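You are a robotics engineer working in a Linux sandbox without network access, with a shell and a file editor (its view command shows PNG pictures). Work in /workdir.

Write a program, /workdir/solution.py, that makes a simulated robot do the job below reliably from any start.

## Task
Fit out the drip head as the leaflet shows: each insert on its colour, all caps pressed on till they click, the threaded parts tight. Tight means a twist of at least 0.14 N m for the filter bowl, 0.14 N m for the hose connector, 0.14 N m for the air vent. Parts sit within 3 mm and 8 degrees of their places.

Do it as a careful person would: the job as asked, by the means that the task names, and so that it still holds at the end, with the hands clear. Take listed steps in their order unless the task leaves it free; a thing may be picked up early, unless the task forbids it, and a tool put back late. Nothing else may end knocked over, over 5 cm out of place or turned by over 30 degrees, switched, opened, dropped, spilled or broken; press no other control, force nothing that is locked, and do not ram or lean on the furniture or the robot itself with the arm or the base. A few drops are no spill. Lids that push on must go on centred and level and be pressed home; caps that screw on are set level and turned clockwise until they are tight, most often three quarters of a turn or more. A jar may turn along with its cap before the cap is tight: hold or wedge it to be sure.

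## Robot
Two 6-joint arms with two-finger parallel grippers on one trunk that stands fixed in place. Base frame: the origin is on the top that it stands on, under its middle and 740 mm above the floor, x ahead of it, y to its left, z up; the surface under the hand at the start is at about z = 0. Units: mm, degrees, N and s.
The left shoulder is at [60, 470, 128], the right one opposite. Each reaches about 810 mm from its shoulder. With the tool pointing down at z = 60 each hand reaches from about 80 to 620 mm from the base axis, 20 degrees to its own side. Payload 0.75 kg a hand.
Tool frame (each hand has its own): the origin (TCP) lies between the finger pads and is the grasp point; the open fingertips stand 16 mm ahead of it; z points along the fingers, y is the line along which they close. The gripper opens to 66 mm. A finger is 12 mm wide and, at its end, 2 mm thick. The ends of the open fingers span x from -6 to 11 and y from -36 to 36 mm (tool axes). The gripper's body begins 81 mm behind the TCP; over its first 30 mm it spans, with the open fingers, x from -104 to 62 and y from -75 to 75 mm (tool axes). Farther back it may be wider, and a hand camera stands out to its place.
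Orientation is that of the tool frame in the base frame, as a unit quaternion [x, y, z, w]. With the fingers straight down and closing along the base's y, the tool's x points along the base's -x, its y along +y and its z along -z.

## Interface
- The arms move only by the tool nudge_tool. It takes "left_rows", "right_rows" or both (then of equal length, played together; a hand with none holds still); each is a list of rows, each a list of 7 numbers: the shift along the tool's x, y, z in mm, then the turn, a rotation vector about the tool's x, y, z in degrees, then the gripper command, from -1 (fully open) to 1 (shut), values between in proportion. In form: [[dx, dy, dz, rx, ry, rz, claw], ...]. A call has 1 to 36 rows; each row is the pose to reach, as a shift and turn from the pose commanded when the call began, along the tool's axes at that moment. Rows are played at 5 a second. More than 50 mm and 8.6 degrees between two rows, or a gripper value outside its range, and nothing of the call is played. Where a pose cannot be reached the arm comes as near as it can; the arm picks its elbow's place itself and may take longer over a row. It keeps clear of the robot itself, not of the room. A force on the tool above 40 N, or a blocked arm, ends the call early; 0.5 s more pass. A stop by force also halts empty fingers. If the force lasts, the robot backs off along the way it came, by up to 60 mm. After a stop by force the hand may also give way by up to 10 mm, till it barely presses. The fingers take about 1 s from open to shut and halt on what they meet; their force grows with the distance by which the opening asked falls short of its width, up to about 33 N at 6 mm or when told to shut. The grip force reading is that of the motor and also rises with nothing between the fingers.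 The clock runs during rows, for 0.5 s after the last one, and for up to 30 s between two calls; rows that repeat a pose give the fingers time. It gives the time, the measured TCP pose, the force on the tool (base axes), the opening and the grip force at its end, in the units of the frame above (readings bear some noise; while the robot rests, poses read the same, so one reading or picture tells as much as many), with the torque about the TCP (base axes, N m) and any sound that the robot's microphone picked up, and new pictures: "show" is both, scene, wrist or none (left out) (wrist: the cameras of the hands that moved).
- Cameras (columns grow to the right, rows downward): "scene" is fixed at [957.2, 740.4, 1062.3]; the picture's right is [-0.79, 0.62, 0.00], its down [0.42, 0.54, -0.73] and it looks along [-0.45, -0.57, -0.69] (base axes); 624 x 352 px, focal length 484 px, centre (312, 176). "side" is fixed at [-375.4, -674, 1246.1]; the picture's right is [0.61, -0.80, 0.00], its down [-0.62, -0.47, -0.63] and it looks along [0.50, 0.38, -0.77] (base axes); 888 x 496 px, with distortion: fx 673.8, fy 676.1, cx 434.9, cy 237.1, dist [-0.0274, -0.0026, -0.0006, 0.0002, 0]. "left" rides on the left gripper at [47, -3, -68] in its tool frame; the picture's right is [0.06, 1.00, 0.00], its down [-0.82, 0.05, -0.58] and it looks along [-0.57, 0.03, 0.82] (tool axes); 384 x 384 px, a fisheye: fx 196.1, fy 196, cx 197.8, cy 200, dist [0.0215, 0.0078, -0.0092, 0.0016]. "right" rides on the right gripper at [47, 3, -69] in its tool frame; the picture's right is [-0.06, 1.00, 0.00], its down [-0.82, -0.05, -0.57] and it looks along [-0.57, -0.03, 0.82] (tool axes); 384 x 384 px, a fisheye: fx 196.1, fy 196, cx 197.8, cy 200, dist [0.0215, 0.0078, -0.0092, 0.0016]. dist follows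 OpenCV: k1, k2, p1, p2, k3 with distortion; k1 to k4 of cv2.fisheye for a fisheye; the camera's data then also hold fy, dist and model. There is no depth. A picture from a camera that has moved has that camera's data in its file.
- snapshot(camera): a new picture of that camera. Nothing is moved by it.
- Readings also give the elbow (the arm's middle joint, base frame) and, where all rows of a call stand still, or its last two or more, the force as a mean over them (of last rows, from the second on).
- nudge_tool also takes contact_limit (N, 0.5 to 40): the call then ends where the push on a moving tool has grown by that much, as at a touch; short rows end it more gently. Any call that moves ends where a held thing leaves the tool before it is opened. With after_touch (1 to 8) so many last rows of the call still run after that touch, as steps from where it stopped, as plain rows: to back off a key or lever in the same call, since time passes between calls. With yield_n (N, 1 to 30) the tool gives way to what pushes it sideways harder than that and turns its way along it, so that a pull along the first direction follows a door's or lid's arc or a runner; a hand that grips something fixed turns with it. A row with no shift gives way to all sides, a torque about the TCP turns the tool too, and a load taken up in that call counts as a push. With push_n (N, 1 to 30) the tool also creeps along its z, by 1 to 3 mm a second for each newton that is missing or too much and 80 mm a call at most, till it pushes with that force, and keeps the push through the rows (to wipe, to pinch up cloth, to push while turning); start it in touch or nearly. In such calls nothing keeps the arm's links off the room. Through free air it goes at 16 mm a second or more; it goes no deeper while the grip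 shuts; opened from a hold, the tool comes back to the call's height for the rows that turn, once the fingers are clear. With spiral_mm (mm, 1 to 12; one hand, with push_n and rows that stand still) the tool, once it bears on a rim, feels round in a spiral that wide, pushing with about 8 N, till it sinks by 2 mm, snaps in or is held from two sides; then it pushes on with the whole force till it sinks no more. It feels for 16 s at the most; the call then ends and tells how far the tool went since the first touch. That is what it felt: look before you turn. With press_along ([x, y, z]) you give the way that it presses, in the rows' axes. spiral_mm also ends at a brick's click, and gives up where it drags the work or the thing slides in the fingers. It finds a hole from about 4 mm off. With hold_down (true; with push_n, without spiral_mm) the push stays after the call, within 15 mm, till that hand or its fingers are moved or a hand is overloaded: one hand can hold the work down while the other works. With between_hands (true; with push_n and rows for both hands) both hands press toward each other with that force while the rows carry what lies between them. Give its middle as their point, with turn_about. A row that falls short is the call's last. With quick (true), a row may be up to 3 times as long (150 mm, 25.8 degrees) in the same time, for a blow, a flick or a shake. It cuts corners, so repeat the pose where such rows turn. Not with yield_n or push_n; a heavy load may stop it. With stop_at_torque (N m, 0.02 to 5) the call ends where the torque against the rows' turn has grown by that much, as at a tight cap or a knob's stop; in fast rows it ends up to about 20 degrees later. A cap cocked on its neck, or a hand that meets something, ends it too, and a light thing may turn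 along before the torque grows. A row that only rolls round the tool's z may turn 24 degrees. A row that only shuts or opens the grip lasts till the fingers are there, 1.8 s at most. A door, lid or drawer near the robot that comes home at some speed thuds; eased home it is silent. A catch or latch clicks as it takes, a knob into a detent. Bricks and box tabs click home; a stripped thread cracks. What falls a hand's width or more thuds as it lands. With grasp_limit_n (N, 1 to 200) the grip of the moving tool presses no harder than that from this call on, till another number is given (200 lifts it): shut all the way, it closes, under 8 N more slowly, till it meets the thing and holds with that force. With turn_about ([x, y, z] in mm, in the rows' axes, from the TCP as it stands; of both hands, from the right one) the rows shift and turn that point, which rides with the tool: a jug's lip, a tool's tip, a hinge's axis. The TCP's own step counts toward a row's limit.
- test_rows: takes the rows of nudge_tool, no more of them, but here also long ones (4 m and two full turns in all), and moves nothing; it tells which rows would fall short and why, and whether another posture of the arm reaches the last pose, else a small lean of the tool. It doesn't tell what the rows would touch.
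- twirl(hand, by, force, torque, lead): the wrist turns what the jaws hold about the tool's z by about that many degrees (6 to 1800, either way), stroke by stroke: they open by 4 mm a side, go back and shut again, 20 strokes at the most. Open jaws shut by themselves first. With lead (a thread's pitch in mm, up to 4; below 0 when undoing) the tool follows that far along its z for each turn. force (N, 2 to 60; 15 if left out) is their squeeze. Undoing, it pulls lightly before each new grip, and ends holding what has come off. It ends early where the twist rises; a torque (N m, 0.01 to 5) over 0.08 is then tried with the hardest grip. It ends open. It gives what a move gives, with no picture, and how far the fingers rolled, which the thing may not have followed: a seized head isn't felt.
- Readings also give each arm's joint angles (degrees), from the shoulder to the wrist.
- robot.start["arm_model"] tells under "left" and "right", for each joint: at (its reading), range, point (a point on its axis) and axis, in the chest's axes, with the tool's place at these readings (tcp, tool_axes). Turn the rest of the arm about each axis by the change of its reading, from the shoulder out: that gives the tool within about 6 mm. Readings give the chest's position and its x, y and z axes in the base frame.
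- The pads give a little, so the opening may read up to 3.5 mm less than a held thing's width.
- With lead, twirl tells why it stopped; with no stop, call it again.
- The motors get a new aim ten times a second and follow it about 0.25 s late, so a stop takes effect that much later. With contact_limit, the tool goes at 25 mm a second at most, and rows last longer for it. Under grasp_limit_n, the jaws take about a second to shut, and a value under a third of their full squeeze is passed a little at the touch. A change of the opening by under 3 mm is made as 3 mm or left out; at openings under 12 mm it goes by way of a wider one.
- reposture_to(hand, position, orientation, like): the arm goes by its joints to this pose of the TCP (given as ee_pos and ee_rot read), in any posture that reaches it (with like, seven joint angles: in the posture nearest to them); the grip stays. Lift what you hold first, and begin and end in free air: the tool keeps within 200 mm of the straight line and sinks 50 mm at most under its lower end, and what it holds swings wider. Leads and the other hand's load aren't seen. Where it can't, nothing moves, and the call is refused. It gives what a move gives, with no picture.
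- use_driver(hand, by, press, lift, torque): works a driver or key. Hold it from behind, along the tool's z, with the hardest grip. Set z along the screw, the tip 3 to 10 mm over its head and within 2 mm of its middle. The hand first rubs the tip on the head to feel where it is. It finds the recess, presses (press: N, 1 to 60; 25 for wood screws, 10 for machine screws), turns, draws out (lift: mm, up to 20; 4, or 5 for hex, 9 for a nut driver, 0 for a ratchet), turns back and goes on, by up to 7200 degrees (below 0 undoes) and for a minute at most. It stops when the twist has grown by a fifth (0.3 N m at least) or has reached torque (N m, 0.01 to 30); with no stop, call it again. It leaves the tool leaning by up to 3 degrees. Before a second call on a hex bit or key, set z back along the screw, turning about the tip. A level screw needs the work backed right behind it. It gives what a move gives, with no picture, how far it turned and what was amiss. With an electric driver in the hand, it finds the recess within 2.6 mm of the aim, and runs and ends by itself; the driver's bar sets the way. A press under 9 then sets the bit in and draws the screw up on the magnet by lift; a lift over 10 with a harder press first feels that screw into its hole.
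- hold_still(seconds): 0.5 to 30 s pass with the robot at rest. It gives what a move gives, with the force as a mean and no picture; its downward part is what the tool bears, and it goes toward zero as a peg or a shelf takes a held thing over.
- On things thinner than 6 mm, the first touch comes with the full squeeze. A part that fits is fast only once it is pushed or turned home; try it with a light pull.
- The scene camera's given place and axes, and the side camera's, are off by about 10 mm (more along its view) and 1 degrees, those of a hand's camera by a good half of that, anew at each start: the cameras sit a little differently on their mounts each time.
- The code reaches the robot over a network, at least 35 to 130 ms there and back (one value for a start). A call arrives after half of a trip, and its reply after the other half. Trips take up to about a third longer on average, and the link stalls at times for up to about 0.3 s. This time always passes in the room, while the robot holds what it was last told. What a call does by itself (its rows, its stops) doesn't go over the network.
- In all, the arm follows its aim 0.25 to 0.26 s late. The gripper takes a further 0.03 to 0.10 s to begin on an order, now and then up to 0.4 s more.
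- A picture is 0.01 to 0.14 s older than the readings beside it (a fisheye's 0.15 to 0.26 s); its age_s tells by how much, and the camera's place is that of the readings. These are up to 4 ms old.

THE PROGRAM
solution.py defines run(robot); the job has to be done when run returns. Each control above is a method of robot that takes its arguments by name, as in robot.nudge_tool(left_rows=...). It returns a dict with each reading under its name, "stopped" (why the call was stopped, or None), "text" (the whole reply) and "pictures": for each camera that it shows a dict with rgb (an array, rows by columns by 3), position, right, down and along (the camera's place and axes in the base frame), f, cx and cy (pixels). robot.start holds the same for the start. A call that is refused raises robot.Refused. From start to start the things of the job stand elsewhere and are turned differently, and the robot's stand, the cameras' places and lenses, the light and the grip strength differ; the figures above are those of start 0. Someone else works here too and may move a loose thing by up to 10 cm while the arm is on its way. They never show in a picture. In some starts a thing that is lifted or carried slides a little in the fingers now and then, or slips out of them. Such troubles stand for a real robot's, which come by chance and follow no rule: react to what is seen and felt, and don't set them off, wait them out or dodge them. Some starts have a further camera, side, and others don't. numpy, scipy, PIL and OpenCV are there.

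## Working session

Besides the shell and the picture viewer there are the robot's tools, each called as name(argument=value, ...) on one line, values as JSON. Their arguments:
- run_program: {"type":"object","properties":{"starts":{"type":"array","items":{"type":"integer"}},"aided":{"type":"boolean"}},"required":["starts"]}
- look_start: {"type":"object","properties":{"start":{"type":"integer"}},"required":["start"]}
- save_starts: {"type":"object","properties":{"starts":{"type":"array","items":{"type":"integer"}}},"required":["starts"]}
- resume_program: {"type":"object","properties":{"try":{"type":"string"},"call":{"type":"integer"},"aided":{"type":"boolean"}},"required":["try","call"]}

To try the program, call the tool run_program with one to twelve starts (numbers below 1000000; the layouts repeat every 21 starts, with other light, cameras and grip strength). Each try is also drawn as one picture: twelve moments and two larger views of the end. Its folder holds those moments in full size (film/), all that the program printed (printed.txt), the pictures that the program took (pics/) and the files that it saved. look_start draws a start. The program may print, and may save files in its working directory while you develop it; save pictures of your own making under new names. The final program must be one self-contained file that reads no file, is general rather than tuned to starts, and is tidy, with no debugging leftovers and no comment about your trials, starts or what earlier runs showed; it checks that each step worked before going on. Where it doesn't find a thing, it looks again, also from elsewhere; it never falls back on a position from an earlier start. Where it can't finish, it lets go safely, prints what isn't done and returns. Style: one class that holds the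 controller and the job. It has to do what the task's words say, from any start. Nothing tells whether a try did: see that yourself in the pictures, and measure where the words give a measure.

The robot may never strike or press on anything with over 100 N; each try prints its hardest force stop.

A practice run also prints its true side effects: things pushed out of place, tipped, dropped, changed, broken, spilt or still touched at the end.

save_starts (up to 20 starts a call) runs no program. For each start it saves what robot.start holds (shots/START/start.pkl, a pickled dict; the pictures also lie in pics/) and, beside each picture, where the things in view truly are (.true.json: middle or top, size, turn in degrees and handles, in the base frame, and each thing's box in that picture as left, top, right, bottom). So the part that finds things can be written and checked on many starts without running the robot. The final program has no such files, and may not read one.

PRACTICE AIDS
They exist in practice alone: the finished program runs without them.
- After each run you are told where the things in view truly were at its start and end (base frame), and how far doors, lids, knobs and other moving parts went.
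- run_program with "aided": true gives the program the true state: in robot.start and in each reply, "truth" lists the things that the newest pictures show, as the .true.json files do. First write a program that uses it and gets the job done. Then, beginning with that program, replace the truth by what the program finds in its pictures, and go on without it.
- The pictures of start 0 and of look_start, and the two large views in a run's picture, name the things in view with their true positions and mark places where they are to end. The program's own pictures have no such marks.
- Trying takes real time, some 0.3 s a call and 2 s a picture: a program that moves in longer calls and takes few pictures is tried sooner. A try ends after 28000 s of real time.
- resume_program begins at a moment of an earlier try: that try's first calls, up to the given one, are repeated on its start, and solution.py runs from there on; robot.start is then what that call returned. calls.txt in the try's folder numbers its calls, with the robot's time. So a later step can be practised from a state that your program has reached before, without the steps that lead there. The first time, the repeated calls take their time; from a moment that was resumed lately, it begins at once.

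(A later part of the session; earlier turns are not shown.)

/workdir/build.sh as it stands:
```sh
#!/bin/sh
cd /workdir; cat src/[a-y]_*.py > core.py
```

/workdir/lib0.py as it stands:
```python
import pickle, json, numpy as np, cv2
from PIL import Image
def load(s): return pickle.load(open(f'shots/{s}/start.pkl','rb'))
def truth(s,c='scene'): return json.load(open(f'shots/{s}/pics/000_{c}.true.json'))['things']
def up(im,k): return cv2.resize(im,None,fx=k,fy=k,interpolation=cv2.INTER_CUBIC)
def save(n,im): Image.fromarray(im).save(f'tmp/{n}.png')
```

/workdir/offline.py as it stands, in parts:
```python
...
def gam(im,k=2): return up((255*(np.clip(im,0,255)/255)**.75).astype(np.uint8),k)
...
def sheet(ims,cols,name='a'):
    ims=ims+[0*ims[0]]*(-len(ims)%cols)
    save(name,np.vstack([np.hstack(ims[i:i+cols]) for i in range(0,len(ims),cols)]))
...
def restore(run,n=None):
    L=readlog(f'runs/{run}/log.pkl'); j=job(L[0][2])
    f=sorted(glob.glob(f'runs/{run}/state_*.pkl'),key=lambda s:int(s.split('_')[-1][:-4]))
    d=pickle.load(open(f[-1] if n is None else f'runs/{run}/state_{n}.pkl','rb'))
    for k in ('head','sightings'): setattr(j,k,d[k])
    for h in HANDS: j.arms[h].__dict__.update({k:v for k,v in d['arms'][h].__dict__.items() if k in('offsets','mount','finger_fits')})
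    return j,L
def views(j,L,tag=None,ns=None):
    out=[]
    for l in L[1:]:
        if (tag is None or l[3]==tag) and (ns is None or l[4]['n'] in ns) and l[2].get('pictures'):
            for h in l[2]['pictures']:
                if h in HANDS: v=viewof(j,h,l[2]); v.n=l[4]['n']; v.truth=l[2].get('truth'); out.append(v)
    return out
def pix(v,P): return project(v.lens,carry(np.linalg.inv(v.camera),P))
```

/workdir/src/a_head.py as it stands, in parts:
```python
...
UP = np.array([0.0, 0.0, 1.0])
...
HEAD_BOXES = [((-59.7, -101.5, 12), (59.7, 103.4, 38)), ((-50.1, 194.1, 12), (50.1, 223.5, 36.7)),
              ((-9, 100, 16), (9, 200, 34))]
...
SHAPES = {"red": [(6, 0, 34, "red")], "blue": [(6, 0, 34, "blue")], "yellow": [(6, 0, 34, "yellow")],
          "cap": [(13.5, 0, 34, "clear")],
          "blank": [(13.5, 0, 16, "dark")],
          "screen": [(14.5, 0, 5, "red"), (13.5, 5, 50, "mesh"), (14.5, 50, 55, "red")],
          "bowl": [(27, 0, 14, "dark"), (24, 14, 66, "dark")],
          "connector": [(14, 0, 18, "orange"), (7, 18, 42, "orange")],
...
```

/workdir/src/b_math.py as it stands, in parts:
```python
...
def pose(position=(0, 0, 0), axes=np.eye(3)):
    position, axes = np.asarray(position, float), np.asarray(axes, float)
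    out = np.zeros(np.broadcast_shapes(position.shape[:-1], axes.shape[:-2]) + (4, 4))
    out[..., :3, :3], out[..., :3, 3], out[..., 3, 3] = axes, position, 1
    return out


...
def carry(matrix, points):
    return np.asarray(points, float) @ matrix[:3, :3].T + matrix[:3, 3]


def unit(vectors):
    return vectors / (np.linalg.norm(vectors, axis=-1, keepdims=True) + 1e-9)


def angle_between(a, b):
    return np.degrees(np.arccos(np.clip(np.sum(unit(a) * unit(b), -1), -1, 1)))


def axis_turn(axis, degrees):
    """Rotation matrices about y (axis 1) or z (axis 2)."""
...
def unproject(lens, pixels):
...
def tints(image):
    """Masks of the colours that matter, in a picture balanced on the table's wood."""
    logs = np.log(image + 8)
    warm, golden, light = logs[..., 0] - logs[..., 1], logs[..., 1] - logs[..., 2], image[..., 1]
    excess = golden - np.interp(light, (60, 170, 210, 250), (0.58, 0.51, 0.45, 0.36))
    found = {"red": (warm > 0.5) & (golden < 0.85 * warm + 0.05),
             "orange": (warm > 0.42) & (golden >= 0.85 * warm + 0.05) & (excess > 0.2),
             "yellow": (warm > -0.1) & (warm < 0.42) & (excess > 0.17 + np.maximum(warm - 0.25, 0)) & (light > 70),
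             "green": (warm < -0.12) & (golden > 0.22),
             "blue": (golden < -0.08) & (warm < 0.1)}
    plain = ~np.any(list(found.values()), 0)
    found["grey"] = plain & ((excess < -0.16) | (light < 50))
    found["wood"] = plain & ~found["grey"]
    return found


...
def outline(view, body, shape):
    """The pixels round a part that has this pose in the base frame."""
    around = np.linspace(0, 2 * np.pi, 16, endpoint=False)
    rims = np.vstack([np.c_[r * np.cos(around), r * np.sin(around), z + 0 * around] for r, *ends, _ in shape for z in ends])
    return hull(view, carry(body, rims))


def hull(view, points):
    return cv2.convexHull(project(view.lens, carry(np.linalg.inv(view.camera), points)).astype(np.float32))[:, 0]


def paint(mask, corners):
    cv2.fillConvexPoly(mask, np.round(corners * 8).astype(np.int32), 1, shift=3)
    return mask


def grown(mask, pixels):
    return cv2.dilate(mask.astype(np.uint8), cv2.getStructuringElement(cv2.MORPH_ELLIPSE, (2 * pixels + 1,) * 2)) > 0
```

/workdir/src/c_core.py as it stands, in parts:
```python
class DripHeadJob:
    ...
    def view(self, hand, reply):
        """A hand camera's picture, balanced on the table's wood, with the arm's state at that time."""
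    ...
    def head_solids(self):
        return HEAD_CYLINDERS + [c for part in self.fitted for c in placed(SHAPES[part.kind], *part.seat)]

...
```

View /workdir/tmp/a.png

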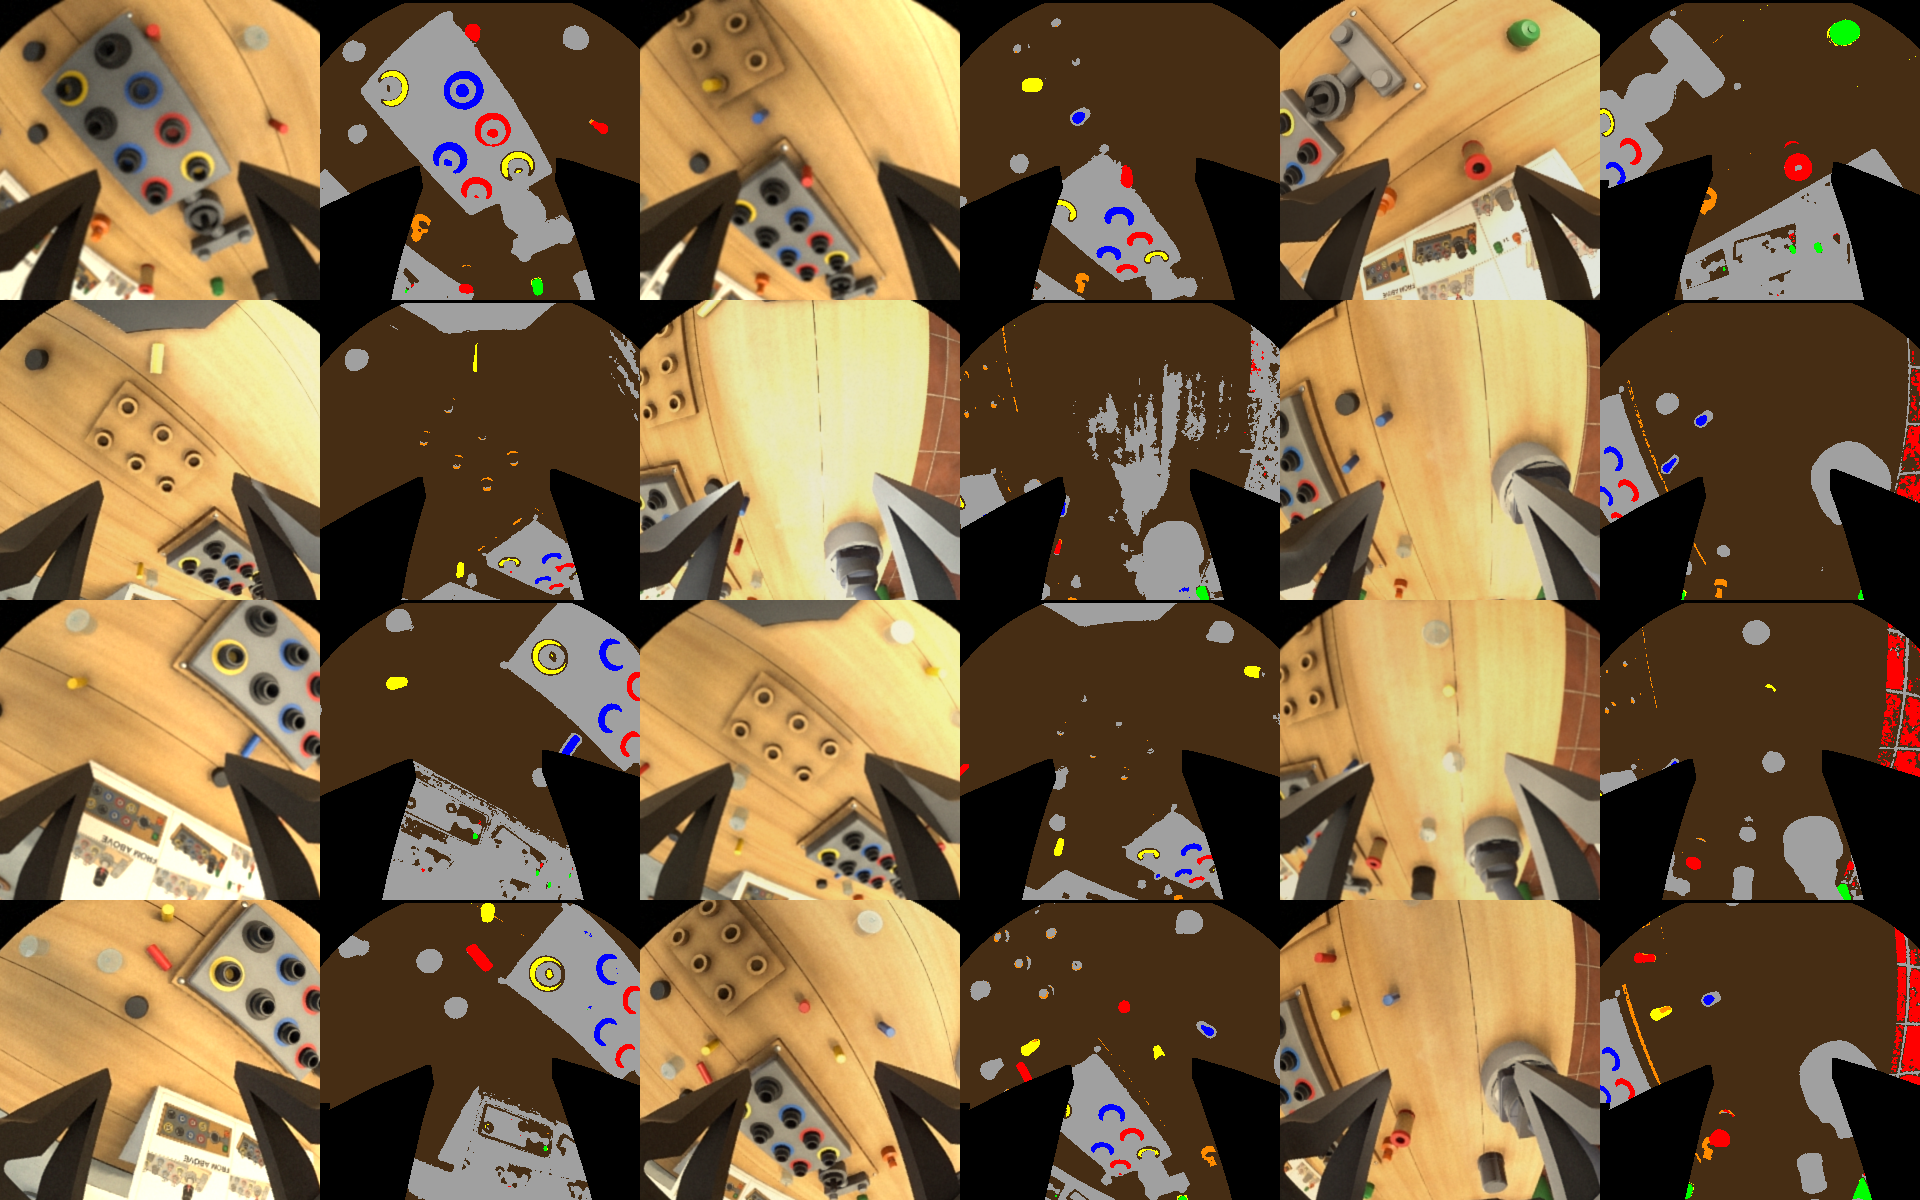

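```bash
cd /workdir && cat > /tmp/patch.py <<'E'
s=open('/workdir/src/b_math.py').read()
s=s.replace('''    found = {"red"''','''    sallow = cv2.GaussianBlur(golden - warm, (0, 0), 1)
    sallow -= np.maximum(cv2.medianBlur(np.clip(sallow * 250, 0, 255).astype(np.uint8), 71) / 250, 0.26)
    found = {"red"''')
s=s.replace('''"yellow": (warm > -0.1) & (warm < 0.42) & (excess > 0.17 + np.maximum(warm - 0.25, 0)) & (light > 70),''',
 '''"yellow": (warm > -0.1) & (warm < 0.42) & (excess > -0.05) & (sallow > np.interp(light, (70, 200), (0.3, 0.1))),''')
s+='''

def resting(kind, spot, floor=0.0, tip=0.0, heading=0.0):
    """The pose of a part with its middle over the spot: upright, or tipped by 90 or 180 degrees toward the heading."""
    length, radius = SHAPES[kind][-1][2], max(c[0] for c in SHAPES[kind])
    axes = axis_turn(2, heading) @ axis_turn(1, tip)
    return pose((spot[0], spot[1], floor + (radius if tip == 90 else length / 2)) - axes[:, 2] * length / 2, axes)


def middle(part):
    return carry(part.pose, (0, 0, SHAPES[part.kind][-1][2] / 2))


def on_level(view, pixels, height):
    """Where the rays of these pixels meet the level of that height."""
    rays = unproject(view.lens, pixels) @ view.camera[:3, :3].T
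    return view.camera[:3, 3] + rays * ((height - view.camera[2, 3]) / np.minimum(rays[..., 2], -1e-3))[..., None]
'''
open('/workdir/src/b_math.py','w').write(s)
s=open('/workdir/src/a_head.py').read()
s+='''
# The part of each shape that shows a tint, where that is not all of it.
KINDS_BY_TINT = {"red": ("red", "screen"), "blue": ("blue",), "yellow": ("yellow",), "orange": ("connector",),
                 "green": ("vent",), "grey": ("cap", "blank", "bowl")}
TINTED = {"cap": [(13.5, 27, 34, "clear")], "screen": [(14.5, 50, 55, "red")]}
BOARD = ((-72, -112, 0), (72, 232, 12))
'''
open('/workdir/src/a_head.py','w').write(s)
E
python3 /tmp/patch.py
cat > src/e_parts.py <<'E'

    # ------------------------------------------------------------------ finding the parts

    def head_masks(self, view):
        """The pixels of the head's coloured rings and fitted parts, and those of the whole head."""
        rings, whole = np.zeros((2, *view.free.shape), np.uint8)
        for k, (x, y, radius, z0, z1, colour) in enumerate(self.head_solids()):
            rim = outline(view, self.head @ pose((x, y, 0)), [(radius, z0, z1, colour)])
            paint(whole if colour in ("grey", "thread") else rings, rim)
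        for corners in HEAD_BOXES:
            paint(whole, hull(view, carry(self.head, np.stack(np.meshgrid(*np.transpose(corners)), -1).reshape(-1, 3))))
        return grown(rings, 3), grown(rings | whole, 4)

    def floor_at(self, spot):
        """The height of what lies under this spot: the head's body, its board or the table."""
        local = carry(np.linalg.inv(self.head), (spot[0], spot[1], 0))[:2]
        return next((high[2] for low, high in (HEAD_BOXES[0], BOARD) if np.all((local > low[:2]) & (local < high[:2]))), 0.0)

    def spot_parts(self, view):
        """The loose parts that this view shows, each with the resting pose that best explains its patch of colour."""
        rings, head = self.head_masks(view)
        hidden, found = grown(view.free == 0, 1), []
        for tint, kinds in KINDS_BY_TINT.items():
            mask = view.tints[tint] & (view.free > 0) & ~(head | grown(view.tints["blue"], 3) if tint == "grey" else rings)
            mask = cv2.morphologyEx(mask.astype(np.uint8), cv2.MORPH_OPEN, np.ones((3, 3), np.uint8))
            for contour in cv2.findContours(mask, cv2.RETR_EXTERNAL, cv2.CHAIN_APPROX_NONE)[0]:
                patch = cv2.drawContours(np.zeros_like(mask), [contour], 0, 1, -1) > 0
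                if not 20 < patch.sum() < 30000 or (patch & hidden).any():
                    continue
                around = grown(patch, 6) & ~grown(patch, 3) & ~head & ~hidden
                if around.any() and view.tints["wood"][around].mean() < 0.45:
                    continue
                if tint == "grey":
                    dark = np.percentile(view.image[..., 1][patch], 40) < 0.72 * np.median(view.image[..., 1][grown(patch, 9) & ~patch])
                    kinds = ("blank", "bowl") if dark else ("cap",)
                part = self.explain(view, patch, kinds)
                if part and part.score > 0.5:
                    found.append(part)
        return found

    def explain(self, view, patch, kinds):
        """The part and resting pose whose outline overlaps the patch best."""
        centre, area, best = np.argwhere(patch).mean(0)[::-1], patch.sum(), None
        rough = on_level(view, centre, 15)
        if np.linalg.norm(rough - view.camera[:3, 3]) > 450 or angle_between(rough - view.camera[:3, 3], -UP) > 52:
            return None
        for kind in kinds:
            for tip, heading in [(0, 0)] + [(90, heading) for heading in range(0, 180, 15)]:
                shape, spot = SHAPES[kind] if tip else TINTED.get(kind, SHAPES[kind]), rough
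                for _ in range(3):
                    body = resting(kind, spot, self.floor_at(spot), tip, heading)
                    tinted = carry(body, (0, 0, (shape[0][1] + shape[-1][2]) / 2))
                    spot = spot + on_level(view, centre, tinted[2]) - tinted
                drawn = paint(np.zeros(patch.shape, np.uint8), outline(view, body, shape)) > 0
                common = np.count_nonzero(drawn & patch)
                score = common / (np.count_nonzero(drawn) + area - common) - 0.08 * (tip > 0)
                if best is None or score > best.score:
                    best = Record(kind=kind, pose=body, score=score, distance=np.linalg.norm(spot - view.camera[:3, 3]))
        return best
E
./build.sh; cat > t15.py <<'E'
from offline import *
import sys
KN={'red flow insert':'red','blue flow insert':'blue','yellow flow insert':'yellow','clear outlet cap':'cap','blanking cap':'blank','filter bowl':'bowl','filter screen':'screen'}
for run in [f'007_start{s}' for s in (0,6,9,10,11,15,19,20)]:
    j,L=restore(run); T=L[0][2]['truth']; t0=time.time(); hits={i:[] for i in range(len(T))}; extra=[]
    for v in views(j,L,'survey'):
        for p in j.spot_parts(v):
            m=middle(p); d=[np.hypot(*(m[:2]-t['centre'][:2])) if KN[t['name']]==p.kind else 999 for t in T]; i=int(np.argmin(d))
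            if d[i]<22: hits[i].append((d[i],p.score,(p.pose[2,2]<.5)==(T[i]['tilt']>45)))
            elif p.kind not in('connector','vent'): extra.append(f"{p.kind}@{m[0]:.0f},{m[1]:.0f}:{p.score:.2f}/{v.n}")
            else: extra.append(f"{p.kind[0].upper()}{m[0]:.0f},{m[1]:.0f}:{p.score:.1f}")
    print(run,f'{time.time()-t0:.1f}s',' '.join(f"{KN[T[i]['name']][:3]}{len(h)}/{sum(x[2] for x in h)}({max([x[1] for x in h]+[0]):.2f})" for i,h in hits.items())); print('   ',' '.join(extra))
E
python3 t15.py
```

```text
007_start0 2.4s red2/1(0.84) blu2/2(0.65) yel4/4(0.86) yel3/3(0.85) red3/3(0.83) blu3/3(0.61) scr2/2(0.97) cap3/3(0.97) cap7/4(0.97) bla5/4(0.94) cap3/3(0.85) cap0/0(0.00) cap2/2(0.83) cap3/3(0.88) bla4/2(0.83) bow2/2(0.86)
    C211,84:0.5 screen@-99,-299:0.52/29 screen@-129,-41:0.53/30 screen@-99,111:0.52/31 V204,184:0.7 C215,91:0.6 yellow@248,658:0.55/37 C210,93:0.7 V203,182:0.9 V203,181:0.8 V203,181:0.8 yellow@65,-158:0.62/44
007_start6 3.5s red4/3(0.80) blu4/3(0.62) yel2/2(0.60) yel3/3(0.87) red4/4(0.87) blu2/2(0.62) scr3/3(0.96) cap3/3(0.84) cap2/2(0.92) bla2/2(0.92) cap2/2(0.90) cap3/3(0.85) cap6/6(0.89) cap3/3(0.91) bla5/4(0.82) bow2/2(0.89)
    cap@210,-142:0.81/28 yellow@-17,-91:0.56/29 cap@-11,-219:0.54/29 cap@87,-228:0.56/29 screen@-74,-69:0.65/30 yellow@-77,-77:0.56/30 C250,245:0.7 C255,239:0.7 V382,284:0.9 C248,236:0.6 V382,283:0.8 V382,282:0.9
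007_start9 2.5s red3/3(0.78) blu3/2(0.69) yel2/2(0.90) yel3/3(0.85) red5/4(0.79) blu4/3(0.59) scr2/2(0.94) cap4/3(0.82) cap2/2(0.89) bla3/2(0.84) cap4/4(0.89) cap1/1(0.66) cap2/2(0.91) cap4/4(0.92) bla4/1(0.84) bow0/0(0.00)
    cap@448,-256:0.86/22 bowl@520,-604:0.58/24 screen@-98,-216:0.62/29 screen@-97,-292:0.63/29 V159,149:0.7 C464,223:0.7 V155,141:0.9 red@-100,294:0.52/42 screen@-108,94:0.57/43 V155,141:0.9
007_start10 2.6s red3/3(0.77) blu1/1(0.54) yel5/5(0.87) yel1/1(0.63) red3/3(0.80) blu2/2(0.53) scr4/4(0.96) cap3/3(0.94) cap1/1(0.80) bla3/3(0.81) cap4/4(0.86) cap2/2(0.88) cap6/5(0.96) cap5/5(0.89) bla1/0(0.71) bow4/4(0.82)
    C475,94:0.5 screen@-105,-238:0.70/29 screen@-72,-279:0.57/29 screen@-120,-34:0.54/30 C474,98:0.6 C478,103:0.8 C483,109:0.6 V333,288:0.8 V335,286:0.9 V334,287:0.8 V334,286:0.9 screen@-98,279:0.55/42 red@-120,70:0.51/43
007_start11 1.9s red3/3(0.84) blu1/1(0.62) yel3/3(0.86) yel4/4(0.87) red5/5(0.70) blu1/1(0.57) scr2/2(0.95) cap3/3(0.87) cap2/2(0.95) bla4/3(0.88) cap2/2(0.87) cap4/3(0.95) cap3/3(0.93) cap5/5(0.93) bla3/2(0.84) bow1/1(0.86)
    blue@535,-212:0.58/20 yellow@287,-261:0.74/25 red@255,-102:0.63/26 yellow@302,-279:0.72/29 screen@247,-132:0.51/30 V408,292:0.8 V408,292:0.8 V409,291:0.8 V410,290:0.9 V408,290:0.8 V409,291:0.9 red@207,-2:0.69/42 screen@-97,196:0.68/42 screen@-72,286:0.67/42 red@-190,21:0.55/43
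007_start15 1.8s red3/2(0.80) blu5/5(0.68) yel5/5(0.68) yel3/3(0.89) red4/4(0.75) blu1/1(0.58) scr2/2(0.95) cap1/1(0.89) cap1/1(0.65) bla4/4(0.89) cap4/4(0.91) cap1/1(0.83) cap3/3(0.84) cap3/3(0.92) bla4/4(0.88) bow6/6(0.88)
    screen@-143,-49:0.53/30 V394,300:0.9 V391,303:0.9 yellow@188,610:0.55/38 C288,351:0.6 V394,300:0.9 C291,337:0.5 V394,298:0.9 screen@-162,191:0.52/42 red@-170,13:0.52/43 screen@-110,78:0.52/43 screen@-111,109:0.63/43
007_start19 3.4s red4/4(0.78) blu4/4(0.76) yel4/4(0.87) yel3/3(0.87) red4/4(0.81) blu1/1(0.62) scr2/2(0.97) cap2/2(0.86) cap0/0(0.00) bla4/3(0.86) cap4/3(0.95) cap3/3(0.91) cap6/4(0.93) cap2/2(0.85) bla3/3(0.91) bow3/3(0.89)
    blue@283,-268:0.57/29 red@-96,114:0.56/31 V541,291:0.9 V541,290:0.9 V541,291:0.8 V542,288:0.8
007_start20 2.0s red4/4(0.83) blu0/0(0.00) yel4/4(0.84) yel5/5(0.89) red5/5(0.79) blu2/2(0.68) scr5/5(0.97) cap4/3(0.91) cap5/5(0.90) bla4/3(0.86) cap2/1(0.91) cap1/1(0.76) cap3/3(0.90) cap1/1(0.91) bla3/3(0.87) bow2/2(0.89)
    bowl@517,-617:0.65/24 screen@-89,-219:0.73/29 screen@-88,-295:0.70/29 red@-81,-90:0.51/30 red@-81,-128:0.68/30 C233,106:0.5 C235,104:0.6 V353,260:0.8 V352,261:0.8 C230,110:0.6 V353,262:0.8 screen@-89,200:0.68/42 screen@-88,273:0.66/42 yellow@282,80:0.70/43
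```

```bash
cd /workdir && cat >> offline.py <<'E'
def closeup(v,P,size=70,px=280):
    """Perspective crop around a point, world-up at the top."""
    d=unit(P-v.camera[:3,3]); r=unit(np.cross(d,UP)); u=np.cross(r,d); g=np.linspace(-size/2,size/2,px)
    G=P+g[None,:,None]*r-g[:,None,None]*u
    return gam(cv2.remap(v.lens['rgb'],pix(v,G).astype(np.float32),None,cv2.INTER_CUBIC),1),G
E
cat > t16.py <<'E'
from offline import *
best={k:[] for k in('connector','vent','bowl','screen')}
for run in [f'007_start{s}' for s in (0,6,9,10,11,15,19,20)]:
    j,L=restore(run)
    for v in views(j,L):
        for p in j.spot_parts(v):
            if p.kind in best and p.score>.55 and middle(p)[0]>0 and middle(p)[1]>-50:
                a=angle_between(middle(p)-v.camera[:3,3],-UP); im=closeup(v,middle(p),90 if p.kind in('bowl','screen') else 64)[0]
                cv2.putText(im,f'{run[9:]}/{v.n} {a:.0f}deg {p.distance:.0f}',(4,18),0,.5,(255,255,255),1); best[p.kind].append((p.distance-2.5*a,im))
sheet([x[1] for k in best for x in sorted(best[k],key=lambda x:x[0])[:6]],6)
E
python3 t16.py
```

```text
(no output)
```

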